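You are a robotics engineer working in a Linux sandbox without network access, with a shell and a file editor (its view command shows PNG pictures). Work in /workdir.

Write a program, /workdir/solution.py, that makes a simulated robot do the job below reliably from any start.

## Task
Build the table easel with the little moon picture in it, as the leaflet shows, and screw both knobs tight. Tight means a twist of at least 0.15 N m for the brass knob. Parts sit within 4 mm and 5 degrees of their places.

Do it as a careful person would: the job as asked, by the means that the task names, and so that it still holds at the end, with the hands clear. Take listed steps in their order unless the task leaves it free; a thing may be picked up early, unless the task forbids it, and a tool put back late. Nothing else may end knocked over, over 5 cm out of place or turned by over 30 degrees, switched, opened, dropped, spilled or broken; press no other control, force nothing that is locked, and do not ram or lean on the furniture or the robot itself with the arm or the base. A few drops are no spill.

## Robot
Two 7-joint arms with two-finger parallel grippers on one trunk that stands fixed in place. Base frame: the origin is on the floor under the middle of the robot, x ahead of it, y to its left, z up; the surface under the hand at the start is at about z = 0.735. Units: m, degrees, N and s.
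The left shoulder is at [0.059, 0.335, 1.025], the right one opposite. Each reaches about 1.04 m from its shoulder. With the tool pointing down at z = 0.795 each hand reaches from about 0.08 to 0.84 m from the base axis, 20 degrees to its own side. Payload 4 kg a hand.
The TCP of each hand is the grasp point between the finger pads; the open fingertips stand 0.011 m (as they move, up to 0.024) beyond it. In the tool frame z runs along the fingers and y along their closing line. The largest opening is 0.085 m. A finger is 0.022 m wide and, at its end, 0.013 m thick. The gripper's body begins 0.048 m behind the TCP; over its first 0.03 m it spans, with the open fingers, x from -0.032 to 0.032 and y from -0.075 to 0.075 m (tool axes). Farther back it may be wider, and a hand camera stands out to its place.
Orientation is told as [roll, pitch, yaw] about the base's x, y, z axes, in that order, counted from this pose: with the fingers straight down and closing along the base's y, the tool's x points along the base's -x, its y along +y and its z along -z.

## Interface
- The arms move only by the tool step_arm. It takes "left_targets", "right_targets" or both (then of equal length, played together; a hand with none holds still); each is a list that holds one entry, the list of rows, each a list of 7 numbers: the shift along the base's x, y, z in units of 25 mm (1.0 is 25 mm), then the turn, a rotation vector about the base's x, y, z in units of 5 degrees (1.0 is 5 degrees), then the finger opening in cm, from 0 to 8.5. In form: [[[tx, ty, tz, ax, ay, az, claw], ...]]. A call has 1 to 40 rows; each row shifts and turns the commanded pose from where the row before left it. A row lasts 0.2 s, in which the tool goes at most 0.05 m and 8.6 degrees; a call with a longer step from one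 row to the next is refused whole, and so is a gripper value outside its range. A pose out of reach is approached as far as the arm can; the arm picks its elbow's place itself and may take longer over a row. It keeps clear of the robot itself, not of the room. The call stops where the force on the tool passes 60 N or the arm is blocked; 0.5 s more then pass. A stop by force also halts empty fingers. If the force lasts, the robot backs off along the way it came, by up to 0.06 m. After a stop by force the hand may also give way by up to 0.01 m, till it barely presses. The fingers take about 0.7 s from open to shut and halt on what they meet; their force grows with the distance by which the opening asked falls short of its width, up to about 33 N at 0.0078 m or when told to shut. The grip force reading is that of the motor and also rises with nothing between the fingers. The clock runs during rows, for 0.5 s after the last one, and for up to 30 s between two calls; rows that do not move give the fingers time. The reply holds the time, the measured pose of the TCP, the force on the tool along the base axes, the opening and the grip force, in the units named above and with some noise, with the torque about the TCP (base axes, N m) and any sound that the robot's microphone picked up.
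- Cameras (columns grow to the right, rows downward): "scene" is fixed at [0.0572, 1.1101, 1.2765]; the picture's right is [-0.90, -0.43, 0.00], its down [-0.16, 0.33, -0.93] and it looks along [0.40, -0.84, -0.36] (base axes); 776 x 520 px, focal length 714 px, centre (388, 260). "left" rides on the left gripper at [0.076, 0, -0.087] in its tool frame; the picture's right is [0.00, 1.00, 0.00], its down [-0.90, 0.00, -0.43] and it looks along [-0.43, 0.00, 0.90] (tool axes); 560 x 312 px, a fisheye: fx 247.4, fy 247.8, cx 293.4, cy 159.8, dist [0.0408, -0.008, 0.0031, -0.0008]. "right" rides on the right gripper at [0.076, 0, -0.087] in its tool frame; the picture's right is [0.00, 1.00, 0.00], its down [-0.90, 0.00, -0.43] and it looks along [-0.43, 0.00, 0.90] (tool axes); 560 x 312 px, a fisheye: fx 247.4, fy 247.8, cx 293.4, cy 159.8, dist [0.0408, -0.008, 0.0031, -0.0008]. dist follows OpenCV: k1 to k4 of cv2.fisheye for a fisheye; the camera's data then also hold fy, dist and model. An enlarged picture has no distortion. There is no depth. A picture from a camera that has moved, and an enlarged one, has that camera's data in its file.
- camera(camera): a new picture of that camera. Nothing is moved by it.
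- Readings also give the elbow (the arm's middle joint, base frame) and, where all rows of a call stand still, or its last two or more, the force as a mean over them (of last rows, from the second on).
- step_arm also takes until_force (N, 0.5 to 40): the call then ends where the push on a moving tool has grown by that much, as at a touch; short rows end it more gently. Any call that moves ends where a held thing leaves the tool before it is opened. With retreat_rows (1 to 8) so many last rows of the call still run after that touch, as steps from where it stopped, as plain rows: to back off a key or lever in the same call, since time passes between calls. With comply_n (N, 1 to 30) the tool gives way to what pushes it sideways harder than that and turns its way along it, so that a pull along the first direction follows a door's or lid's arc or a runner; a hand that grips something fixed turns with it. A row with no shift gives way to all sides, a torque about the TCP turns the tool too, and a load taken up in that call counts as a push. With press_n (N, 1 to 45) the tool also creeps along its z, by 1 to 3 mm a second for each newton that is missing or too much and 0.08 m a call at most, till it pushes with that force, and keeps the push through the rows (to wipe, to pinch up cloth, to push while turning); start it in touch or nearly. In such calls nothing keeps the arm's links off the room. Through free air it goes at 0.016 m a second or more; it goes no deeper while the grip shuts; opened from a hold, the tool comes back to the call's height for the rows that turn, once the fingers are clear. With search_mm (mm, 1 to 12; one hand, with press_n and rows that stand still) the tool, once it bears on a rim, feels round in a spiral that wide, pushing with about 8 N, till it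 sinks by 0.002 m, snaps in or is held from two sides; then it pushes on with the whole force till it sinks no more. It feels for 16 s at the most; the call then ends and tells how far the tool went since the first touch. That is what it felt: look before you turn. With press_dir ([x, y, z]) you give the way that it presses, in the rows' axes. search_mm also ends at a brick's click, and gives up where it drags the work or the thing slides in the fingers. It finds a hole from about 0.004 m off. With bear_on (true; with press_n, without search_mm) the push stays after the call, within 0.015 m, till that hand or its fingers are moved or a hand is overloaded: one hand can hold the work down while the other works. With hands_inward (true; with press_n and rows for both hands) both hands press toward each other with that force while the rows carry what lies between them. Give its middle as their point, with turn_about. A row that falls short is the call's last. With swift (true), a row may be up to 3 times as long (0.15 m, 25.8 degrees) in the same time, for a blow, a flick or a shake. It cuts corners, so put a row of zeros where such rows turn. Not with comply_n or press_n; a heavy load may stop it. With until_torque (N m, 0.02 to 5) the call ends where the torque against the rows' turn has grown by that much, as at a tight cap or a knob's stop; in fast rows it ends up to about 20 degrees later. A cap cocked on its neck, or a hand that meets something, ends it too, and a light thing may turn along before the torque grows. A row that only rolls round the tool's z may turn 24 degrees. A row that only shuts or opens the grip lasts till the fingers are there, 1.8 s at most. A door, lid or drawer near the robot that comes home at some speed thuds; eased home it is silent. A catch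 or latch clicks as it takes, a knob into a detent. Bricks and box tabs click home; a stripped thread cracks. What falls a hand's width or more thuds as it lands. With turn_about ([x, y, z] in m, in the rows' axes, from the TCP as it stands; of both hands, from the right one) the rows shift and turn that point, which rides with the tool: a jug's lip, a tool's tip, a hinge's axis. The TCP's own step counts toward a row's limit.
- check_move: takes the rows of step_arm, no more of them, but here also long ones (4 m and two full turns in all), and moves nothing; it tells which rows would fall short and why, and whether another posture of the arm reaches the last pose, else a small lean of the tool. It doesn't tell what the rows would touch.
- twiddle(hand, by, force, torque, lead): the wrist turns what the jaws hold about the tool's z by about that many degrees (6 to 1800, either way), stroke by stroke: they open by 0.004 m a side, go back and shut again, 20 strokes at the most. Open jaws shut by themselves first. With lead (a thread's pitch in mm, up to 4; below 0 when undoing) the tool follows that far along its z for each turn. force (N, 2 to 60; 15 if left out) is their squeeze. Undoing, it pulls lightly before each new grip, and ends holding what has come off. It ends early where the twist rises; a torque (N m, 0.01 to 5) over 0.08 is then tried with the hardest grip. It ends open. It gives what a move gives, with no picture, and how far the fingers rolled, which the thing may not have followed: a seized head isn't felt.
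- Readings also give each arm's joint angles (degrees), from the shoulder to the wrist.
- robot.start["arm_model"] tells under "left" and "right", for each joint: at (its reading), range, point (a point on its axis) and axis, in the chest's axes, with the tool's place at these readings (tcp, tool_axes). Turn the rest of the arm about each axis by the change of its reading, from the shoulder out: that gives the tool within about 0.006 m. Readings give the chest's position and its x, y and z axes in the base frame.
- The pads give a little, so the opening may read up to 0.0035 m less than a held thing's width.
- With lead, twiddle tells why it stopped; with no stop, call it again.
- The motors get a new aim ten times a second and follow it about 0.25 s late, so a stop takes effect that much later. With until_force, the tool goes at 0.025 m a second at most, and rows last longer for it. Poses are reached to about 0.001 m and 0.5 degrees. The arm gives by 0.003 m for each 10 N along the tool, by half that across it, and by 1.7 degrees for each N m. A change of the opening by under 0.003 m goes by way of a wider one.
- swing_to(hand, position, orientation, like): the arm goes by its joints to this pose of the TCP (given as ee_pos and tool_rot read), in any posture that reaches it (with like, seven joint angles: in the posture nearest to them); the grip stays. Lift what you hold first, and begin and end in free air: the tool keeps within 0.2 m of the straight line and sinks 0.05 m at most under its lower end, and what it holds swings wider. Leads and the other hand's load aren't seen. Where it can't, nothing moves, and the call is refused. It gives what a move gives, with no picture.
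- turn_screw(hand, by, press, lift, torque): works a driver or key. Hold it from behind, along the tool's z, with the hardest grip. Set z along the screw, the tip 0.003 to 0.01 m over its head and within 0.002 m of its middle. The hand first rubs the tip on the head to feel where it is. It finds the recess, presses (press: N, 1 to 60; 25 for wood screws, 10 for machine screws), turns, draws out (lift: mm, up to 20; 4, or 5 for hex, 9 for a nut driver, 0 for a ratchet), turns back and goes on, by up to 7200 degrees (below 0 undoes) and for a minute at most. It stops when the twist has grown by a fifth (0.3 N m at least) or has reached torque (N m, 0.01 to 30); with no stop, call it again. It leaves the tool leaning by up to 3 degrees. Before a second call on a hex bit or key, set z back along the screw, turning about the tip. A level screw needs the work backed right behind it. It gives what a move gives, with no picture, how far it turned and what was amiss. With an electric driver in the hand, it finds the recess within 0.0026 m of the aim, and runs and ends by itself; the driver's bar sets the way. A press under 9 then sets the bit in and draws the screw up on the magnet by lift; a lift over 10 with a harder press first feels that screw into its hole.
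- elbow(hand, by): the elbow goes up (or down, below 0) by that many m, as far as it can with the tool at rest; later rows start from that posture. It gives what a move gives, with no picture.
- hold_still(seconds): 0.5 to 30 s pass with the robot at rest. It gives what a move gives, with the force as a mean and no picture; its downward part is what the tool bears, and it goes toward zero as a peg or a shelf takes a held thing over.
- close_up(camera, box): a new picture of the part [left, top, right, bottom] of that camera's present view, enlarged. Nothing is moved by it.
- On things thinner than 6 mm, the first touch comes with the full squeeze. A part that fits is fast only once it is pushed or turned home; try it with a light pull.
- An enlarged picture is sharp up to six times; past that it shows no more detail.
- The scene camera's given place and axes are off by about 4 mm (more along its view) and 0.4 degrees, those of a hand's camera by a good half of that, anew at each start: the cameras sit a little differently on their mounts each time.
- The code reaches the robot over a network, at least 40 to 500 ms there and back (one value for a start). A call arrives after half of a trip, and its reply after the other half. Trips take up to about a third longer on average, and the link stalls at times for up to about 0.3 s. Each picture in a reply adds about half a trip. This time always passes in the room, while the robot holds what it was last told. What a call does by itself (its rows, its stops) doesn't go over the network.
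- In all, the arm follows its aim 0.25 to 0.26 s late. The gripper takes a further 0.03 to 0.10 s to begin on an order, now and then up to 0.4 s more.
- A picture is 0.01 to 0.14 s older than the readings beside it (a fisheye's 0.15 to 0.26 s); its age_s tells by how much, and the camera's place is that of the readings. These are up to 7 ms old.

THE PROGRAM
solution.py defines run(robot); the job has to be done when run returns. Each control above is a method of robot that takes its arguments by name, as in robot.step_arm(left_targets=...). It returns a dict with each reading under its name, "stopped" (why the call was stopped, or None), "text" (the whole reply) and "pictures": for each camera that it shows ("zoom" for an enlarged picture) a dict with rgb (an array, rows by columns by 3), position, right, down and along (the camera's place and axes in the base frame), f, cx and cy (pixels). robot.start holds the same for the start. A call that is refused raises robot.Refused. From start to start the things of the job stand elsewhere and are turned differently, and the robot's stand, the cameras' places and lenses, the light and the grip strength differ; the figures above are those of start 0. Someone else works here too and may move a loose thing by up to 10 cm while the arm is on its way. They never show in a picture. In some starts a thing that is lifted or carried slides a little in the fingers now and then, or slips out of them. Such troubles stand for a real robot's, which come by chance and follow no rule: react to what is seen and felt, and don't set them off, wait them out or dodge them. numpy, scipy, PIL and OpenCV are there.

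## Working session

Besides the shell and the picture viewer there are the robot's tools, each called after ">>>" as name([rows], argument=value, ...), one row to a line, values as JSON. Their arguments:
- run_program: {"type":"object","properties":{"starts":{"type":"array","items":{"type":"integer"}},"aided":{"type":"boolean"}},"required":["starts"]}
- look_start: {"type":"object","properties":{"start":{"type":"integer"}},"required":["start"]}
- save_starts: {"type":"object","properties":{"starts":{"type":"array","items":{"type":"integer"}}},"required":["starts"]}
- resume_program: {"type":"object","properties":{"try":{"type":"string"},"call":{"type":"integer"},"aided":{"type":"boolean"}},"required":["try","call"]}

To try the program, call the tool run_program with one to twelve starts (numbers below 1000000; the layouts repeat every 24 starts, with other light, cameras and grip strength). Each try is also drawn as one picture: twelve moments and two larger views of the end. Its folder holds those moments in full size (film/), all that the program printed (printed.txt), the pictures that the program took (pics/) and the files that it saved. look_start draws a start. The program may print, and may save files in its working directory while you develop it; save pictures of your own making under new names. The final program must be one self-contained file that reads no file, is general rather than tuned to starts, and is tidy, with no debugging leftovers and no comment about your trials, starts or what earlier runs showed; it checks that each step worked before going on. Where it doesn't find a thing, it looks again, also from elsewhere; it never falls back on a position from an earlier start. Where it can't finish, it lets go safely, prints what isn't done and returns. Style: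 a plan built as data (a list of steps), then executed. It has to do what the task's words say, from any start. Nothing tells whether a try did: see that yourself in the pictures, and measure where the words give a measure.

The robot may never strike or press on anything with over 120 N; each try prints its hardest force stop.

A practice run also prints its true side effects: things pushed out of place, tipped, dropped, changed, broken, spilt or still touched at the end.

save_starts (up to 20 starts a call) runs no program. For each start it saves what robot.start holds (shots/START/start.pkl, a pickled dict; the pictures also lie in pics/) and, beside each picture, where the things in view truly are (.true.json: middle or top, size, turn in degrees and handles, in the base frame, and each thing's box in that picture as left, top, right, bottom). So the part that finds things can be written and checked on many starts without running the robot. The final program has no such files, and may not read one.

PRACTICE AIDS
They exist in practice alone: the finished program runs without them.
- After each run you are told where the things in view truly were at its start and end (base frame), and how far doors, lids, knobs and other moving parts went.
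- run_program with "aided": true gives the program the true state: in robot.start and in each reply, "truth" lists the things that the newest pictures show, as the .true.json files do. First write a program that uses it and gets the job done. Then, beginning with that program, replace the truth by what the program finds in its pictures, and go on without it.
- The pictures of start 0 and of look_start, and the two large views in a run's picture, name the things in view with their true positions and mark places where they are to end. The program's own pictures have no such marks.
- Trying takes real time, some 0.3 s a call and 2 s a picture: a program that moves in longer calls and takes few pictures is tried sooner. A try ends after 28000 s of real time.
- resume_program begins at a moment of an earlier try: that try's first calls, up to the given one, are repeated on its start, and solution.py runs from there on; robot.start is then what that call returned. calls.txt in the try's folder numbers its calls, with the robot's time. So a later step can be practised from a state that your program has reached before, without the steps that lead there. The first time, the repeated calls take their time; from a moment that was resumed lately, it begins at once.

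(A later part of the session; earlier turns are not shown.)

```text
truly, at the start (base frame, m): easel base middle [0.565, -0.099, 0.761], turned -93.0 degrees; easel mast middle [0.58, 0.056, 0.742], turned -91.0 degrees; easel mast middle [0.59, 0.095, 0.742], turned -90.0 degrees; easel ledge middle [0.508, -0.295, 0.744], turned -98.0 degrees; easel top bar middle [0.609, -0.374, 0.744], turned -79.0 degrees; little moon picture middle [0.758, 0.172, 0.798], turned -101.0 degrees; brass knob middle [0.611, 0.134, 0.744], turned -8.0 degrees; brass knob middle [0.642, 0.188, 0.744], turned 150.0 degrees; sealed gold glitter bottle middle [0.53, 0.36, 0.793], turned -90.0 degrees; leaflet middle [0.769, -0.193, 0.868], turned -90.0 degrees; sealed silver metallic bottle middle [0.62, 0.37, 0.786], turned -90.0 degrees; caddy handle middle [0.62, 0.44, 0.791], turned 90.0 degrees; sealed base coat jar middle [0.54, 0.44, 0.772], turned -90.0 degrees; picture holder middle [0.758, 0.172, 0.75], turned -101.0 degrees; wide chip brush middle [0.697, 0.401, 0.751], turned 0.0 degrees; narrow chip brush middle [0.765, 0.401, 0.751], turned 0.0 degrees
truly, at the end (base frame, m): easel base middle [0.551, -0.097, 0.761], turned 85.0 degrees; easel mast middle [0.562, -0.048, 0.839], turned -96.0 degrees; easel mast middle [0.553, -0.147, 0.839], turned -97.0 degrees; easel ledge middle [0.573, -0.099, 0.794], turned 85.0 degrees; easel top bar middle [0.552, -0.097, 0.909], turned 85.0 degrees; little moon picture middle [0.57, -0.1, 0.853], turned 85.0 degrees; brass knob middle [0.538, -0.146, 0.926], turned 83.0 degrees; brass knob middle [0.546, -0.047, 0.926], turned -115.0 degrees; sealed gold glitter bottle middle [0.53, 0.36, 0.793], turned -90.0 degrees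; caddy handle middle [0.62, 0.44, 0.791], turned 90.0 degrees; sealed silver metallic bottle middle [0.62, 0.37, 0.786], turned -90.0 degrees; sealed base coat jar middle [0.54, 0.44, 0.772], turned -90.0 degrees; wide chip brush middle [0.697, 0.401, 0.751], turned 0.0 degrees; leaflet middle [0.769, -0.193, 0.868], turned -90.0 degrees; brush rest middle [0.745, 0.412, 0.743], turned -90.0 degrees; narrow chip brush middle [0.765, 0.401, 0.751], turned 0.0 degrees
truly, parts that move: left window handle turns from 0 (shut) to 90 (open) degrees: 0 at the start, 0 to 0 on the way, 0 at the end
find the table
find the parts
set the base within reach
put in the first mast
  TEST DROP mast 10 19
  the mast slipped out of the fingers
put in the first mast
put in the second mast
slide the ledge down the masts
  TEST DROP ledge 16 30
  the ledge slipped out of the fingers
slide the ledge down the masts
slide the ledge down the masts
stand the picture on the ledge
stand the picture on the ledge
put the top bar on the studs
  TEST DROP top bar 4 30
  the top bar slipped out of the fingers
put the top bar on the studs
put the first knob on its stud
  the fingers did not close on the knob as they should
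put the first knob on its stud
  TEST DROP knob 7 18
  the knob slipped out of the fingers
put the first knob on its stud
screw the first knob tight
put the second knob on its stud
screw the second knob tight
put the picture holder back
disturb
  offset -0.9 call 694
offset before -0.9 694
see that the picture stands in the middle
  offset 6.2 call 714
see that the picture stands in the middle
  offset -1.0 call 732

start 111: the program ran to its end; ended at 1373 s after 429 calls; force stops 0; side effects: easel mast1 is still touched; picture: runs/041_start111/film.png
truly, at the start (base frame, m): easel base middle [0.579, 0.029, 0.761], turned -90.0 degrees; easel mast middle [0.59, 0.147, 0.742], turned -92.0 degrees; easel mast middle [0.561, 0.193, 0.742], turned -92.0 degrees; easel ledge middle [0.558, -0.132, 0.744], turned 173.0 degrees; easel top bar middle [0.571, -0.327, 0.744], turned -110.0 degrees; little moon picture middle [0.739, 0.196, 0.798], turned -89.0 degrees; brass knob middle [0.81, 0.146, 0.744], turned 154.0 degrees; brass knob middle [0.576, 0.241, 0.744], turned 104.0 degrees; sealed gold glitter bottle middle [0.53, 0.46, 0.793], turned -90.0 degrees; leaflet middle [0.772, -0.163, 0.868], turned -88.0 degrees; sealed silver metallic bottle middle [0.62, 0.47, 0.786], turned -90.0 degrees; sealed base coat jar middle [0.54, 0.54, 0.772], turned -90.0 degrees; caddy handle middle [0.62, 0.54, 0.791], turned 90.0 degrees; picture holder middle [0.739, 0.196, 0.75], turned -89.0 degrees; wide chip brush middle [0.697, 0.501, 0.751], turned 0.0 degrees
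truly, at the end (base frame, m): easel base middle [0.544, 0.018, 0.761], turned 90.0 degrees; easel mast middle [0.59, 0.147, 0.742], turned -92.0 degrees; easel mast middle [0.09, 0.086, 0.147], turned 83.0 degrees; easel ledge middle [0.558, -0.132, 0.744], turned 173.0 degrees; easel top bar middle [0.571, -0.327, 0.744], turned -110.0 degrees; little moon picture middle [0.739, 0.196, 0.798], turned -89.0 degrees; brass knob middle [0.576, 0.241, 0.744], turned 104.0 degrees; sealed gold glitter bottle middle [0.53, 0.46, 0.793], turned -90.0 degrees; sealed silver metallic bottle middle [0.62, 0.47, 0.786], turned -90.0 degrees; caddy handle middle [0.62, 0.54, 0.791], turned 90.0 degrees; sealed base coat jar middle [0.54, 0.54, 0.772], turned -90.0 degrees; wide chip brush middle [0.697, 0.501, 0.751], turned 0.0 degrees; leaflet middle [0.772, -0.163, 0.868], turned -88.0 degrees; picture holder middle [0.739, 0.196, 0.75], turned -89.0 degrees; round mirror bezel middle [0.37, -0.585, 0.742], turned 90.0 degrees; narrow chip brush middle [0.765, 0.501, 0.751], turned 0.0 degrees
find the table
find the parts
set the base within reach
put in the first mast
  TEST DROP mast 11 17
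  the mast slipped out of the fingers
put in the first mast
  the mast is not in sight
put in the first mast
  the mast is not in sight
put in the first mast
  the mast is not in sight
put in the first mast
  the mast is not in sight
put in the first mast
  the mast is not in sight
put in the first mast
  the mast is not in sight
put in the first mast
  the mast is not in sight
put in the first mast
  the mast is not in sight
not done: put in the first mast; put in the second mast; slide the ledge down the masts; stand the picture on the ledge; put the top bar on the studs; put the first knob on its stud; screw the first knob tight; put the second knob on its stud; screw the second knob tight; disturb; see that the picture stands in the middle
```

```bash
cd /workdir; grep -c ok /tmp/kf.out; grep -v " ok " /tmp/kf.out | grep -v -i "warn\|reply" | cut -c1-170; n=$(grep -B8 "picture slipped" runs/041_start107/trace.txt | grep -E "^[0-9]" | head -1 | cut -d' ' -f1); dev/tr.sh 041_start107 $((n-6)) $((n+9)) 220 | grep -v "^      " | sed -E 's/ T\[[^]]*\]//; s/moved.*\) \[/[/'; cd dev; python3 tru.py 041_start107 moon
```

```text
72
378 t832.2 L n9 p[698.7 310.4 957.9] r[-10.1 9.5 118.4] F[-0.2 0.3 -0.7] w84.8   <_dropping/tr>
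   refit picture 0.97 (748.1 279.6 743.1 | -0.2 0.0 -68.5) [0.95]
380 t834.6 L n3 p[743.5 296.9 916.0] r[0.1 14.9 111.6] F[0.5 -0.4 0.4] w84.8   <_dropping/tr>
   refit picture 0.99 (747.9 279.5 743.2 | -0.3 0.0 -68.6) [0.98]
382 t837.4 L n1 p[743.5 296.6 915.5] r[0.0 14.9 111.6] F[0.4 -0.5 0.8] w32.4   <pick_up/set_claw>
383 t839.0 L n3 p[745.2 291.4 891.1] r[0.4 15.0 111.7] F[0.1 0.1 -0.5] w32.4   <pick_up/settle>
384 t840.4 L n2 p[745.7 290.6 890.5] r[0.4 15.0 111.2] F[0.0 0.6 0.3] w32.4   <pick_up/settle>
385 t841.7 L n2 p[745.0 289.8 890.8] r[0.4 15.0 111.2] F[0.9 -0.5 -0.5] w32.4   <pick_up/settle>
386 t844.1 {until_force: 6}  L n7 p[747.3 280.9 856.4] r[0.5 15.0 111.2] F[0.1 0.5 0.0] w32.4   <pick_up/feel>
387 t845.7 L n1 p[747.9 281.3 856.9] r[0.4 15.0 111.6] F[-0.4 0.1 0.3] w11.1   <pick_up/set_claw>
389 t848.3 L n4 p[748.1 279.6 901.3] r[0.4 15.0 111.6] F[-0.7 0.6 -1.0] w11.1   <pick_up/pick_up>
390 t853.1 L n31 p[627.0 112.4 1076.0] r[1.1 9.3 -155.9] F[-0.5 -1.4 0.2] w6.3 STOP[row 20 (left hand): the held thing left the tool] [heard: thud] <_dropping/tr>
391 t854.5 L n1 p[627.7 114.2 1076.2] r[1.0 9.4 -156.0] F[0.6 0.1 -0.2] w19.6   <tr/set_claw>
!! TROUBLE the picture slipped out of the fingers mount/carry_out/go/_dropping/tr/order
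== 6 stand the picture on the ledge call 391 cpu98
392 t857.1 L n8 p[495.2 330.7 1069.4] r[8.9 20.0 -177.4] F[0.3 -0.3 0.8] w19.6   <_dropping/tr>
393 t858.9 L n1 p[495.4 330.3 1069.6] r[8.8 20.0 -177.4] F[-0.5 0.1 0.4] w85.2   <park/set_claw>
3 [((748, 280, 798), -69, 0)]
388 [((748, 280, 798), -68, 0)]
394 [((631, 119, 779), -4, 46)]
```

View /workdir/runs/041_start107/film.png

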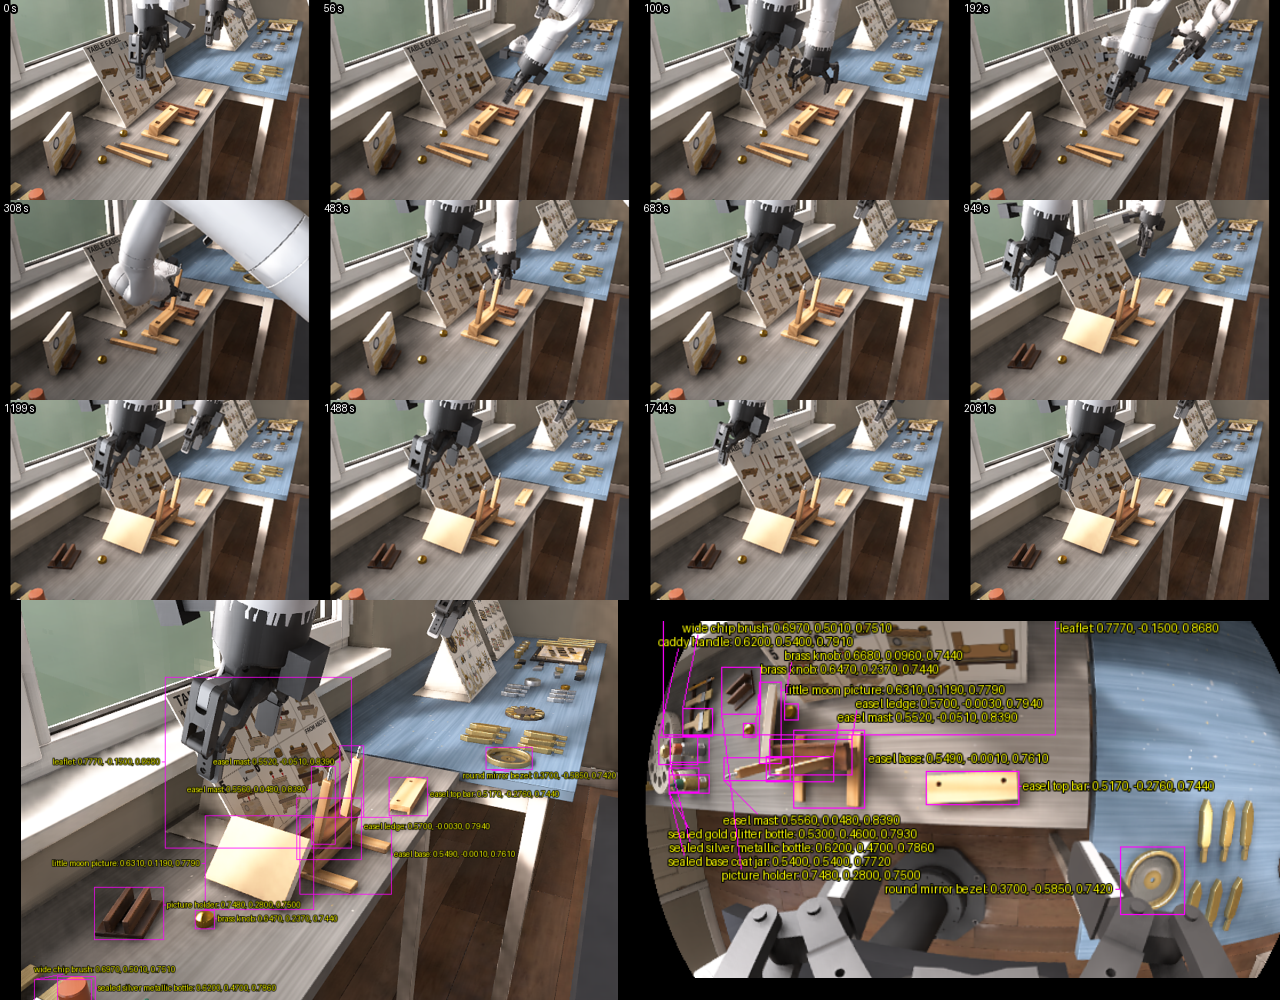

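```bash
cd /workdir; python3 - <<'E'
import glob,re,collections
C=collections.Counter(); picks=collections.Counter(); runs=0; rows=[]
for d in sorted(glob.glob('runs/0[2-4]*')):
    try: P=open(d+'/printed.txt').read().split('\n'); T=open(d+'/trace.txt').read()
    except: continue
    runs+=1
    for m in re.finditer(r'MOVE (mast|ledge|top bar|knob|picture holder|picture|base) ',T): picks[m.group(1)]+=1
    for i,l in enumerate(P):
        m=re.search(r'the (.*) slipped out',l)
        if m and 'TEST' not in P[i-1]: C[m.group(1)]+=1; rows.append((d[5:],m.group(1)))
print(runs,picks,C)
print(' '.join('%s:%s'%(a.replace('_start','/'),b[:3]+b[-1]) for a,b in rows))
E
dev/top.sh 041_start101 | tail -22 | head -6; dev/tr.sh 041_start97 0 9999 | grep -A3 "knob slipped" | head -0;  dev/ev.sh 041_start97 "knob slipped" | grep -E "anyhow|==" | head -12; cd dev; python3 tru.py 041_start97 knob | tail -3
```

```text
96 Counter({'mast': 248, 'knob': 154, 'ledge': 143, 'top bar': 88, 'picture': 73, 'picture holder': 59, 'base': 50}) Counter({'mast': 17, 'ledge': 17, 'knob': 9, 'top bar': 8, 'picture holder': 1, 'picture': 1})
025/28:mast 025/28:knob 026/25:mast 026/32:knob 026/41:lede 026/43:mast 026/43:lede 026/43:lede 028/24:mast 028/24:topr 028/24:knob 028/25:mast 028/25:lede 028/28:mast 028/28:lede 028/32:mast 028/32:knob 028/41:mast 029/49:topr 029/50:lede 029/50:lede 029/53:mast 029/53:lede 029/54:lede 029/56:knob 029/59:knob 029/65:mast 029/65:lede 029/65:topr 030/83:lede 034/74:lede 034/74:lede 034/74:topr 034/76:mast 034/87:mast 034/87:knob 034/87:knob 034/89:mast 034/91:topr 034/91:topr 034/91:knob 037/73:mast 037/73:lede 037/76:topr 037/89:lede 040/24:mast 040/28:mast 041/102:mast 041/102:picr 041/107:lede 041/107:pice 041/108:topr 041/99:lede
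74: MOVE mast left grip (-20 -0 101 | -180 -78 -0) from (551 311 742 | 9 90 3) to (635 70 750 | 10 -0 -90) mount
88: !! TROUBLE the mast slipped out of the fingers <order>
88: == 3 put in the first mast call 88
102: MOVE mast left grip (-20 -0 101 | -180 -78 -0) from (572 237 742 | 20 90 24) to (635 70 750 | 10 0 -90) mount
141: == 4 put in the second mast call 141
151: !! TROUBLE there is no way to move the mast mount/next_move
== 8 put the first knob on its stud call 502 cpu131
 anyhow knob [505, 506] ('(368.9 211.5 763.2 | 174.0 -5.9 -61.4)', 2, False_, [0.85, 0.0]) cpu1
 anyhow knob [508, 510, 512] False cpu1
 anyhow knob [505, 506, 514] False cpu1
 anyhow knob [505, 506, 514, 516] ('(521.3 395.0 753.3 | 176.2 5.6 177.7)', 2, False_, [0.09, 0.0, 0.86, 0.98]) cpu2
 anyhow knob [518, 520, 523] False cpu1
 anyhow knob [505, 506, 514, 516, 527] False cpu2
 anyhow knob [505, 506, 514, 516, 527, 529] False cpu2
 anyhow knob [505, 506, 514, 516, 527, 529, 531] False cpu3
 anyhow knob [505, 506, 514, 516, 527, 529, 531, 533] False cpu3
 anyhow knob [505, 506, 514, 516, 527, 529, 531, 533, 535] False cpu3
== 8 put the first knob on its stud call 535 cpu151
5 [((370, 206, 744), 175, 0), ((511, 314, 744), 115, 0)]
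498 [((370, 206, 744), 175, 0), ((511, 315, 744), 115, 0)]
505 [((370, 206, 744), 175, 0), ((521, 395, 744), -167, 180)]
```

```bash
cd /workdir; ls; wc -l src/*; cat build.sh; ls runs | tail -15
```

```text
__pycache__
build.sh
dev
pics
runs
shots
solution.py
src
start0
   169 src/10_geometry.py
   213 src/20_shapes.py
   279 src/25_vision.py
   235 src/30_arms.py
   345 src/40_workplace.py
   446 src/50_handling.py
   232 src/60_finding.py
   362 src/70_mounting.py
   187 src/80_plan.py
  2468 total
#!/bin/bash
# build.sh [dev] [extra python lines]
cd /workdir; cat src/*.py > solution.py
if [ "$1" = dev ]; then cat dev/tail.py >> solution.py; shift; for l in "$@"; do echo "$l" >> solution.py; done; fi
python3 -m py_compile solution.py
040_start35
040_start37
040_start41
041_start100
041_start101
041_start102
041_start103
041_start104
041_start107
041_start108
041_start109
041_start111
041_start97
041_start98
041_start99
```

```bash
cd /workdir; cat src/50_handling.py
```

```text
# ---------------------------------------------------------------- grips and carrying

Grip = namedtuple('Grip', 'pose width cost')
Hold = namedtuple('Hold', 'cost arm grip rise')
Move = namedtuple('Move', 'arm part grip rise target way place')
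STAND_OFF = shift(z=-0.06)
LIFT = 0.012
GENTLE = 0.007
IN_HAND = (2, 0.8, 2, 0.5, 2, 0.5)
SQUARE_IN_HAND = (2, 0.4, 0.5, 0.02, 0.02, 0.02)
SMALL_SLIPS = [shift(x * MM, 0, z * MM) @ spin(Y, turn) for x, z, turn in (
    (0, 0, 0), (8, 0, 0), (-8, 0, 0), (0, 7, 0), (0, 0, 8), (0, 0, -8))]
WIDE_SLIPS = [shift(x * MM, 0, z * MM) @ about(0.015 * Z, spin(Y, turn))
              for turn in (0, 9, -9, 18, -18, 27, -27, 36, -36) for x in (0, 8, -8, 16, -16) for z in (0, 7, 14)]


def pinches(floor, width, spots, turns, leans, low=0.002, beyond=0.007):
    """Grips in a part's frame. The fingertips end `low` over a floor frame, around a spot (x, y, cost) of it.

    At turn 0 they close along the floor's y, with the camera toward -x; a lean above 0 raises the camera.
    Leaning fingers reach up to `beyond` past the spot.
    """
    grips = []
    for (x, y, cost), turn, (rank, lean) in itertools.product(spots, turns, enumerate(leans)):
        tip = shift(-np.clip(lean * 0.0003, -beyond, beyond), 0, low + 0.011 * abs(np.sin(np.radians(lean))))
        pose = floor @ shift(x, y) @ spin(Z, turn) @ tip @ spin(Y, lean) @ DOWN @ shift(z=-fingertip(width))
        grips.append(Grip(pose, width, cost + 0.1 * rank))
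    return grips


def slat_grips(tip, *sections):
    """Grips across a slat, whichever way up it lies; a section is (roll, middle, floor, width), in mm.

    Those at its tips come from the side, for where something overhangs it.
    """
    ways = ((MIDDLE + ENDS, BOTH_WAYS, (0, 15, -15, 30, -30, 45, 58)),
            ([(tip, 0, 1.8)], [0], (45, 58, 68)), ([(-tip, 0, 1.8)], [180], (45, 58, 68)))
    return [grip for (roll, y, z, width), way in itertools.product(sections, ways)
            for grip in pinches(spin(X, roll) @ shift(0, y * MM, z * MM), width * MM, *way)]


def lip_grips(*lips):
    """Grips on a slat's narrow lip, for where there is no room beside it; a lip is (roll, middle, floor), in mm."""
    return [grip for roll, y, z in lips
            for grip in pinches(spin(X, roll) @ shift(0, y * MM, z * MM), 0.005, [(0, 0, 2)], BOTH_WAYS, (0,), low=0.0006)]


def knob_grips():
    """Grips for a knob that stands or lies, and slanting ones that turn it from the one way to the other."""
    on_side, on_dome = (inverse(rest) for _, rest in KNOB.rests[1:])
    grips = pinches(np.eye(4), KNOB_WIDTH, CENTRE, ALL_ROUND, (0, 20, -20, 35, -35, 50))
    grips += pinches(on_dome, KNOB_WIDTH, CENTRE, ALL_ROUND, (0,))
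    for turn in ALL_ROUND:
        grips += pinches(spin(Z, turn) @ on_side, KNOB_WIDTH, [(0.006, 0, 0)], BOTH_WAYS, (0,))
    for floor, (leans, beyond) in itertools.product((shift(z=-KNOB_DROP), on_dome),
                                                    (((55, 62), 0.005), ((-35, -28), 0.002))):
        grips += pinches(floor, KNOB_WIDTH, [(0, 0, 0.3)], ALL_ROUND, leans, beyond=beyond)
    return grips


BOTH_WAYS = (0, 180)
KNOB_WIDTH, KNOB_DROP = 0.0255, 0.004
CENTRE = [(0, 0, 0)]
MIDDLE = [(0, 0, 0), (0.02, 0, 0.2), (-0.02, 0, 0.2)]
ENDS = [(0.05, 0, 1), (-0.05, 0, 1)]
ALONG_MAST = [(0.1, 0, 0), (0.085, 0, 0.15), (0.12, 0, 0.15), (0.14, 0, 0.4), (0.07, 0, 0.5)]
MOUNTING_GRIPS = {
    MAST: pinches(inverse(MAST.rest), 0.014, ALONG_MAST, [180], (-25, -12, 0, 10))
    + pinches(inverse(MAST.rest), 0.014, ALONG_MAST, [0], (25, 12, 0, 40, -10)),
    LEDGE: pinches(shift(y=-0.0075), 0.043, CENTRE, BOTH_WAYS, (0,), low=0.0012),
    PICTURE: pinches(shift(z=0.086), 0.015, MIDDLE, BOTH_WAYS, (0, 15, -15)),
    BAR: pinches(shift(y=-0.0075), 0.043, MIDDLE, BOTH_WAYS, (0, 15, -15, 30, -30)),
    KNOB: pinches(np.eye(4), KNOB_WIDTH, CENTRE, ALL_ROUND, (0,)),
}
SHIFTING_GRIPS = {
    BASE: pinches(SEAT @ shift(z=-0.027), 0.034, CENTRE, BOTH_WAYS, (0, 20, -20)),
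    MAST: pinches(inverse(MAST.rest), 0.014, [(x, 0, 9 * abs(x - 0.085)) for x in (0.085, 0.05, 0.12, 0.02, 0.145)],
                  BOTH_WAYS, (0, 25, -25, 50)),
    LEDGE: (slat_grips(0.08, (0, -7.5, 0, 43), (180, 7.5, -9, 43), (-90, -6, -8, 12), (90, 9, 7, 18))
            + lip_grips((0, -26.5, 12))),
    PICTURE: MOUNTING_GRIPS[PICTURE],
    HOLDER: (pinches(np.eye(4), 0.08, [(0, -0.029, 0)], [-90], (50, 60))
             + pinches(np.eye(4), 0.08, [(0, -0.029, 0.1)], [90], (-30, -22, -38))),
    BAR: (slat_grips(0.065, (0, -7.5, 0, 43), (180, 7.5, -18, 43), (-90, -9, -8, 18), (90, 9, 7, 18))
          + lip_grips((180, 26.5, -6), (180, -11.5, -6))),
    KNOB: knob_grips(),
}
FOOT_GRIPS = pinches(np.eye(4), 0.026, [(x, y, 0) for x in (-0.066, 0.066) for y in (0.066, -0.036)], (90, -90),
                     (0, 20, -20, 35, -35, 50), low=0.0015, beyond=0.004)


def picking(part_pose, grip, rise):
    pick = part_pose @ grip.pose
    return [pick @ STAND_OFF, pick, *(change @ pick for change in rise)]


def placing(target, grip, way):
    put = target @ grip.pose
    return [target @ shift(*offset) @ grip.pose for offset in way] + [put, put @ STAND_OFF]


def room_to_open(arm, grip, poses, obstacles):
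    """How wide the fingers have room to open at all of these poses; 0 if there is no room or no reach."""
    if all(arm.strain(pose) < np.inf for pose in poses):
        for opening in (min(OPEN, grip.width + 0.018), min(OPEN, grip.width + 0.008)):
            hand = hand_boxes(opening) + finger_boxes(grip.width)
            if all(hand.at(pose).gap(obstacles, 0.01) > 0.4 * MM for pose in poses):
                return opening
    return 0


def lifting(work, part, height):
    """The changes of pose by which a part is taken up.

    One that lies under the leaning easel is drawn out; one that has caught on its way in is levelled and drawn off.
    """
    base = work.one(BASE)
    if caught_at(work, part.shape, part.pose) is None:
        rise = shift(z=height if part.carrier or part.shape.lies_flat(part.pose) else 0.04)
        behind = not part.rides(base) and apply(inverse(base.pose), part.middle)[1] > 0.02
        if behind and part.boxes().at(shift(z=0.12)).gap(work.load(base).at(base.pose)) < MARGIN:
            return [rise, shift(*base.pose[:3, 1] * 0.04) @ rise]
        return [rise]
    seat, axis = base.pose @ SEAT, part.pose[:3, 2]
    up = seat[:3, 2]
    level = shift(*up * MAST_X[1] * np.linalg.norm(cross(axis, up))) @ about(part.middle, tipping(axis, up))
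    fitting = FITTINGS[part.shape]
    rest = fitting.places[0][2, 3] + fitting.way[0][2] - (inverse(seat) @ level @ part.pose)[2, 3]
    return [level, shift(*up * max(rest, LIFT)) @ level]


def holds(work, part, grips, height=LIFT):
    """The ways to take hold of a part and lift it, the best first; none if something lies on it."""
    load, rise, found = work.load(part), lifting(work, part, height), []
    lying, raised = (load.at(shift(z=up) @ part.pose).gap(work.solids(part)) for up in (0, min(height, 0.008)))
    if part.carrier is None and caught_at(work, part.shape, part.pose) is None and raised < min(lying, 0) - 2 * MM:
        return found
    for arm in work.arms:
        obstacles = work.obstacles(arm, part)
        for grip in grips:
            picks = picking(part.pose, grip, rise)
            opening = room_to_open(arm, grip, picks, obstacles)
            if opening and hand_boxes(opening).at(grip.pose).gap(load) > 0:
                cost = (grip.cost + 0.3 * (opening < min(OPEN, grip.width + 0.01)) + max(map(arm.strain, picks))
                        + distance(arm.pose, picks[1]) + angle_between(arm.pose, picks[1]) / 900)
                found.append(Hold(cost, arm, grip, rise))
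    return sorted(found, key=lambda hold: hold.cost)


def shifting_holds(work, part):
    """The ways to take hold of a part in order to set it down elsewhere; if need be, with the fingertips alone."""
    grips = SHIFTING_GRIPS[part.shape]
    return first(holds(work, part, [grip._replace(pose=grip.pose @ shift(z=-back)) for grip in grips])
                 for back in (0, 0.005)) or []


def choose_move(work, part, ways_to_hold, targets, way, place=None, suits=lambda target: True):
    """The easiest way to carry a part to one of the targets, rehearsed from end to end, or None."""
    obstacles, options = {arm: work.obstacles(arm, part) for arm in work.arms}, []
    for (cost, arm, grip, rise), target in itertools.product(ways_to_hold, targets):
        cost += max(map(arm.strain, placing(target, grip, way))) + angle_between(part.pose, target) / 400
        if cost < np.inf:
            options.append((cost, Move(arm, part, grip, rise, target, way, place)))
    roomy = (move for _, move in sorted(options, key=lambda option: option[0])
             if room_to_open(move.arm, move.grip, placing(move.target, move.grip, way), obstacles[move.arm]))
    return first(move for move in itertools.islice(roomy, 16)
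                 if suits(move.target) and rehearse_move(move, work.load(part), obstacles[move.arm]))


def rehearse_move(move, load, obstacles):
    arm, hand = move.arm, hand_boxes(move.grip.width)
    picks, puts = picking(move.part.pose, move.grip, move.rise), placing(move.target, move.grip, move.way)

    def straight(joints, poses):
        path = [pose for a, b in zip(poses, poses[1:]) for pose in glide(a, b)]
        return rehearse(arm, joints, path, hand, obstacles, 0)

    found = route(arm, arm.pose, arm.joints, picks[0], hand_boxes(OPEN), obstacles + load.at(move.part.pose))
    joints = found and straight(found[1], picks)
    laden = hand + load.at(inverse(move.grip.pose))
    found = joints is not None and route(arm, picks[-1], joints, puts[0], laden, obstacles)
    return bool(found) and straight(found[1], puts) is not None


def free_sites(work, part, stance, turns):
    """Poses on the table where a part would rest clear of everything; near, roomy ones in easy reach first."""
    load, others = work.load(part), work.solids(part) + work.room.at(shift(z=-0.02))
    if work.holder_home is not None and part.shape is not HOLDER:
        others += HOLDER.boxes.at(work.holder_home)
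    here, options, taken = apply(stance, part.shape.middle) * (1, 1, 0) + TABLE_Z * Z, [], []
    spots = table_grid(((work.edge + 0.03, work.edge + 0.32), (-0.4, 0.45)), 0.02, 0).reshape(-1, 3)
    for spot, (rank, turn) in itertools.product(spots, enumerate(turns)):
        pose = frame(spot) @ spin(Z, turn) @ frame(-here) @ stance
        gap = load.at(pose).gap(others, 0.06)
        if gap > 0.007 and load.at(pose).corners()[..., 0].min() > work.edge + 0.012:
            slack = work.arm_at(spot[1]).slack(frame(spot + 0.12 * Z) @ DOWN)
            cost = np.linalg.norm(spot - here) + 0.1 * rank / len(turns) - 1.5 * gap + 4 * max(0.0, 0.03 - slack)
            options.append((cost, pose))
    for _, pose in sorted(options, key=lambda option: option[0]):
        apart = max(0.025, 0.3 * distance(pose, stance))
        if all(distance(pose, other) > apart or angle_between(pose, other) > 10 for other in (part.pose, *taken)):
            taken.append(pose)
            yield pose


def choose_carry(work, part, site, ways_to_hold=None):
    """A move that stands a loose part at a site on the table, or None."""
    ways_to_hold = ways_to_hold or shifting_holds(work, part)
    return choose_move(work, part, ways_to_hold, [site], [LIFT * site[2, :3]])


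def choose_shift(work, part, suits, turns=None):
    """A move that stands a loose part at some free site where `suits()` holds, or None."""
    def suitable(site):
        with part.supposed_at(site):
            return suits()

    turns = turns or {HOLDER: [0, 15, -15], KNOB: [0, 90]}.get(part.shape, [0, 45, -45, 90, -90, 180])
    ways_to_hold = shifting_holds(work, part)
    sites = free_sites(work, part, part.shape.laid(part.pose)[1], turns) if ways_to_hold else ()
    sites = filter(suitable, itertools.islice(sites, 100))
    return first(choose_carry(work, part, site, ways_to_hold) for site in itertools.islice(sites, 12))


def tumbles(work, part):
    """The ways to hold a part and turn it a quarter nearer to its usual rest, each with the pose that it then has."""
    turns = part.shape.laid(part.pose)[0]
    for hold, quarter in itertools.product(shifting_holds(work, part), (90, -90)):
        fewer, stance = part.shape.laid(part.pose @ hold.grip.pose @ spin(Y, quarter) @ inverse(hold.grip.pose))
        if fewer < turns and (stance @ hold.grip.pose)[2, 2] < -0.4:
            yield hold, shift(z=KNOB_DROP * (part.shape is KNOB and not fewer)) @ stance


def choose_righting(work, part):
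    """A move that brings a part which has fallen over nearer to its usual rest, or None."""
    def leads_on(site):
        with part.supposed_at(site):
            return part.shape.laid(site)[0] == 0 or first(tumbles(work, part))

    def tumble(hold, stance):
        sites = list(itertools.islice(free_sites(work, part, stance, ALL_ROUND), 240))
        return choose_move(work, part, [hold], sites, [LIFT * stance[2, :3]], suits=leads_on)

    return (first(itertools.starmap(tumble, itertools.islice(tumbles(work, part), 8)))
            or choose_shift(work, part, lambda: first(tumbles(work, part))))


def make_room(work, wanted, bystanders):
    """A move that takes one of these parts out of the way of a wanted move; that move itself if none is in its way."""
    arm, load = wanted.arm, work.load(wanted.part)
    poses = picking(wanted.part.pose, wanted.grip, wanted.rise) + placing(wanted.target, wanted.grip, wanted.way)
    needed = Boxes.join(hand_boxes(OPEN).at(pose) for pose in poses) + load.at(wanted.target)

    def spares(part):
        with work.without([other for other in bystanders if other is not part]):
            obstacles = work.obstacles(arm, wanted.part)
        return (work.load(part).at(part.pose).gap(load.at(wanted.target)) > 0.007
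                and room_to_open(arm, wanted.grip, poses, obstacles) and rehearse_move(wanted, load, obstacles))

    in_the_way = [part for part in bystanders if not spares(part)]
    return first(choose_shift(work, part, lambda: part.boxes().gap(needed) > 0.025 and spares(part))
                 for part in in_the_way) if in_the_way else wanted


def choose_clearing(work, subject, choose):
    """A move that sets aside a part which keeps `choose` from finding a move for the subject, or None."""
    bystanders = sorted((part for part in work.loose() if not subject.rides(part)),
                        key=lambda part: part.boxes().gap(subject.boxes(), 0.3) + 0.2 * (part.shape is HOLDER))
    for count in range(1, len(bystanders) + 1):
        with work.without(bystanders[:count]):
            wanted = choose()
        if wanted:
            return make_room(work, wanted, bystanders[:count])
    return None


def choose_slide(work, suits):
    """A move that slides the easel by one of its feet, along an arc, to a site where `suits()` holds; or None."""
    base = work.one(BASE)
    easel, ways_to_hold = work.load(base).at(base.pose), holds(work, base, FOOT_GRIPS, 0.0)
    around = [part.boxes() for part in work.parts if not part.rides(base)] + [work.room.at(shift(z=-0.008))]
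    margins = [min(0.004, easel.gap(thing) - MM) for thing in around]

    def slide_to(site):
        whole_way = logm(site @ inverse(base.pose)).real
        arc = [expm(share * whole_way) for share in np.linspace(0, 1, 11)[1:]]
        if any(easel.at(change).gap(thing) < margin for change in arc for thing, margin in zip(around, margins)):
            return None
        move = choose_move(work, base, [hold._replace(rise=arc) for hold in ways_to_hold], [site], [])
        with base.supposed_at(site):
            return move and suits() and move

    sites = free_sites(work, base, BASE.laid(base.pose)[1], (0, 30, -30, 60, -60, 90, -90)) if ways_to_hold else ()
    return first(slide_to(shift(z=0.5 * MM) @ site) for site in itertools.islice(sites, 300))


def lies_elsewhere(work, part, views, spread, pivot=None):
    """Whether the views show plainly that a long part is somewhere else along its own length than was thought."""
    def rated(slide):
        pose = fit(shape, part.pose @ frame(slide * shape.lengthwise), views, screens, spread, pivot, MEDIUM)
        return support(shape, pose, views, screens, 0.8)

    if part.shape not in (MAST, LEDGE, PICTURE, BAR):
        return False
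    shape, screens = work.whole(part), work.screens(part)
    evidence, share = rated(0)
    return share < 0.35 or max(rated(side * cm / 100)[0] for side in (-1, 1) for cm in range(2, 10)) > evidence + 6


def check_way_round(work, part, views):
    """A long part looks much the same end for end: see that it is not the other way round than was thought."""
    def rated(pose):
        pose = fit(part.shape, pose, views, screens, (2, 2, 2, 1, 1, 1), windows=MEDIUM)
        return support(part.shape, pose, views, screens, 0.8)[0]

    screens, along = work.screens(part), part.pose[:3, :3] @ part.shape.lengthwise
    other_way = about(part.middle, frame(axes=rodrigues(np.pi * unit(cross(cross(along, Z), along))))) @ part.pose
    if part.shape in (MAST, LEDGE, BAR) and rated(other_way) > rated(part.pose) + 4:
        part.pose = other_way
        raise Trouble(f'the {part.shape.name} is the other way round')


def check_loose(work, part, views, spread):
    """Fit a part that is about to be gripped; it counts as lost if it is not about where it was."""
    picture = work.one(PICTURE)
    if part is picture:
        seen = work.refit(part, views, (6, 6, 0.3, 3, 0.1, 4), part.pose, windows=COARSE[1:])
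    else:
        seen = work.refit(part, views, spread, windows=MEDIUM)
    seen = seen and not lies_elsewhere(work, part, views, spread)
    if not seen and picture.carrier is part and work.refit(picture, views, spread, windows=MEDIUM):
        find_holder(work, views)
    elif not seen:
        part.lost = True
        raise Trouble(f'the {part.shape.name} is no longer where it was')


def find_in_hand(work, arm, views):
    """Measure how the held part sits in the fingers, also if it has slid far; 0 if that is not plain to see."""
    part = work.held(arm)
    if part.shape is KNOB:
        views = views[:1]
        share = work.refit(part, views, SQUARE_IN_HAND, arm.pose, windows=FINE)
        if share > 0.82:
            return share
    share = work.refit(part, views, IN_HAND, arm.pose, SMALL_SLIPS, MEDIUM)
    return share if share > 0.7 else work.refit(part, views, IN_HAND, arm.pose, WIDE_SLIPS, MEDIUM) or share


def pick_up(work, move):
    """Look at the part from near by, grip it and lift it."""
    arm, part, grip = move.arm, move.part, move.grip
    riders = [other for other in work.parts if other.rides(part)]
    work.aim(arm, riders, 0.26, (10, 25, 40), like=part.pose @ grip.pose)
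    whole_view = work.picture(arm, riders)
    check_loose(work, part, [whole_view], (6, 6, 0.05, 0.02, 0.02, 4))
    work.go(arm, part.pose @ grip.pose @ STAND_OFF)
    near_view = work.picture(arm, riders)
    check_loose(work, part, [near_view], (1.5, 1.5, 0.05, 0.02, 0.02, 0.7))
    check_way_round(work, part, [whole_view, near_view])
    if part.shape is HOLDER and work.holder_home is None:
        work.holder_home = part.pose
    pick = part.pose @ grip.pose
    opening = room_to_open(arm, grip, [pick], work.obstacles(arm, part))
    if not opening:
        raise Trouble(f'there is no room to grip the {part.shape.name}')
    work.set_claw(arm, opening)
    work.settle(arm, pick @ shift(z=-0.035))
    blocked = work.feel(arm, pick, 6) > 3 * MM
    if not blocked:
        work.set_claw(arm, GENTLE if part.shape is PICTURE else 0.0)
    miss = (inverse(arm.pose) @ pick)[:3, 3] * (1, 0, 1)
    part.origin = part.pose, part.carrier, grip
    part.put(arm.pose @ frame(miss) @ inverse(grip.pose), arm)
    if (blocked or not 0.6 * grip.width < arm.width < grip.width + 2 * MM
            or lies_elsewhere(work, part, [work.picture(arm, [part])], IN_HAND, arm.pose)):
        part.put(*part.origin[:2])
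        part.lost = True
        for either in work.arms:
            either.missed.append(pick)
        open_and_leave(work, arm, opening)
        raise Trouble(f'the fingers did not close on the {part.shape.name} as they should')
    work.gripped[arm] = arm.width
    stops = [arm.aim, *(change @ arm.aim for change in move.rise)]
    work.drive(arm, [pose for a, b in zip(stops, stops[1:]) for pose in glide(a, b, step=0.012, angle=1.5)], rest=0)


def open_and_leave(work, arm, opening):
    """Ease off, open the fingers and draw the hand back."""
    work.drive(arm, [arm.pose], rest=0)
    work.set_claw(arm, opening)
    work.drive(arm, glide(arm.aim, arm.aim @ STAND_OFF, step=0.015))


def release(work, arm, grip, carrier=None):
    opening = room_to_open(arm, grip, [arm.pose], work.obstacles(arm)) or min(OPEN, grip.width + 0.008)
    work.let_go(arm, carrier)
    open_and_leave(work, arm, opening)


def set_down(work, arm, grip, site, height=LIFT, carrier=None):
    """Stand the held part at a site, coming from so high above it and allowing for how it sits in the fingers."""
    part = work.held(arm)
    held_as, hover = part.local, shift(z=height) @ site
    work.go(arm, hover @ inverse(held_as))
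    find_in_hand(work, arm, [work.picture(arm, [part])])
    if part.shape.near(part.local, held_as, 3 * MM, 2.5):
        part.local = held_as
    elif found := work.way(arm, hover @ inverse(part.local)):
        work.travel(arm, found[0])
    put = shift(z=-height) @ arm.aim
    if not work.feel(arm, shift(z=0.005) @ put, 3):
        work.feel(arm, shift(z=-0.003) @ put, 2, pace=0.001)
    release(work, arm, grip, carrier)
    part.pose = site if carrier else part.shape.laid(site)[1]


def put_back(work, arm):
    """Return the held part to where it was taken from; if that is no free place on the table, to one that is."""
    part = work.held(arm)
    origin, carrier, grip = part.origin
    if part.shape is PICTURE:
        return set_down(work, arm, grip, origin, 0.04, carrier)
    stance, obstacles = part.shape.laid(origin)[1], work.obstacles(arm)
    free = part.shape.lies_flat(origin) and work.load(part).at(origin).gap(work.solids(part)) > -MM
    for site in itertools.chain([stance] if free else [], itertools.islice(free_sites(work, part, stance, ALL_ROUND), 240)):
        hover = shift(z=LIFT) @ site @ inverse(part.local)
        if room_to_open(arm, grip, [hover, hover @ STAND_OFF], obstacles) and work.way(arm, hover):
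            return set_down(work, arm, grip, site)
    raise Trouble(f'there is no place to put the {part.shape.name} down')


def carry(work, move):
    """Set a part elsewhere. A move with no way down to its target is a slide, after which what leaned on it is sought."""
    part = move.part
    leaning = [other for other in work.loose() if other is not part and other.boxes().gap(work.load(part).at(part.pose)) < 3 * MM]
    pick_up(work, move)
    if move.way:
        set_down(work, move.arm, move.grip, move.target)
    else:
        release(work, move.arm, move.grip)
        part.pose = part.shape.laid(part.pose)[1]
    for other in leaning:
        other.lost = True
```

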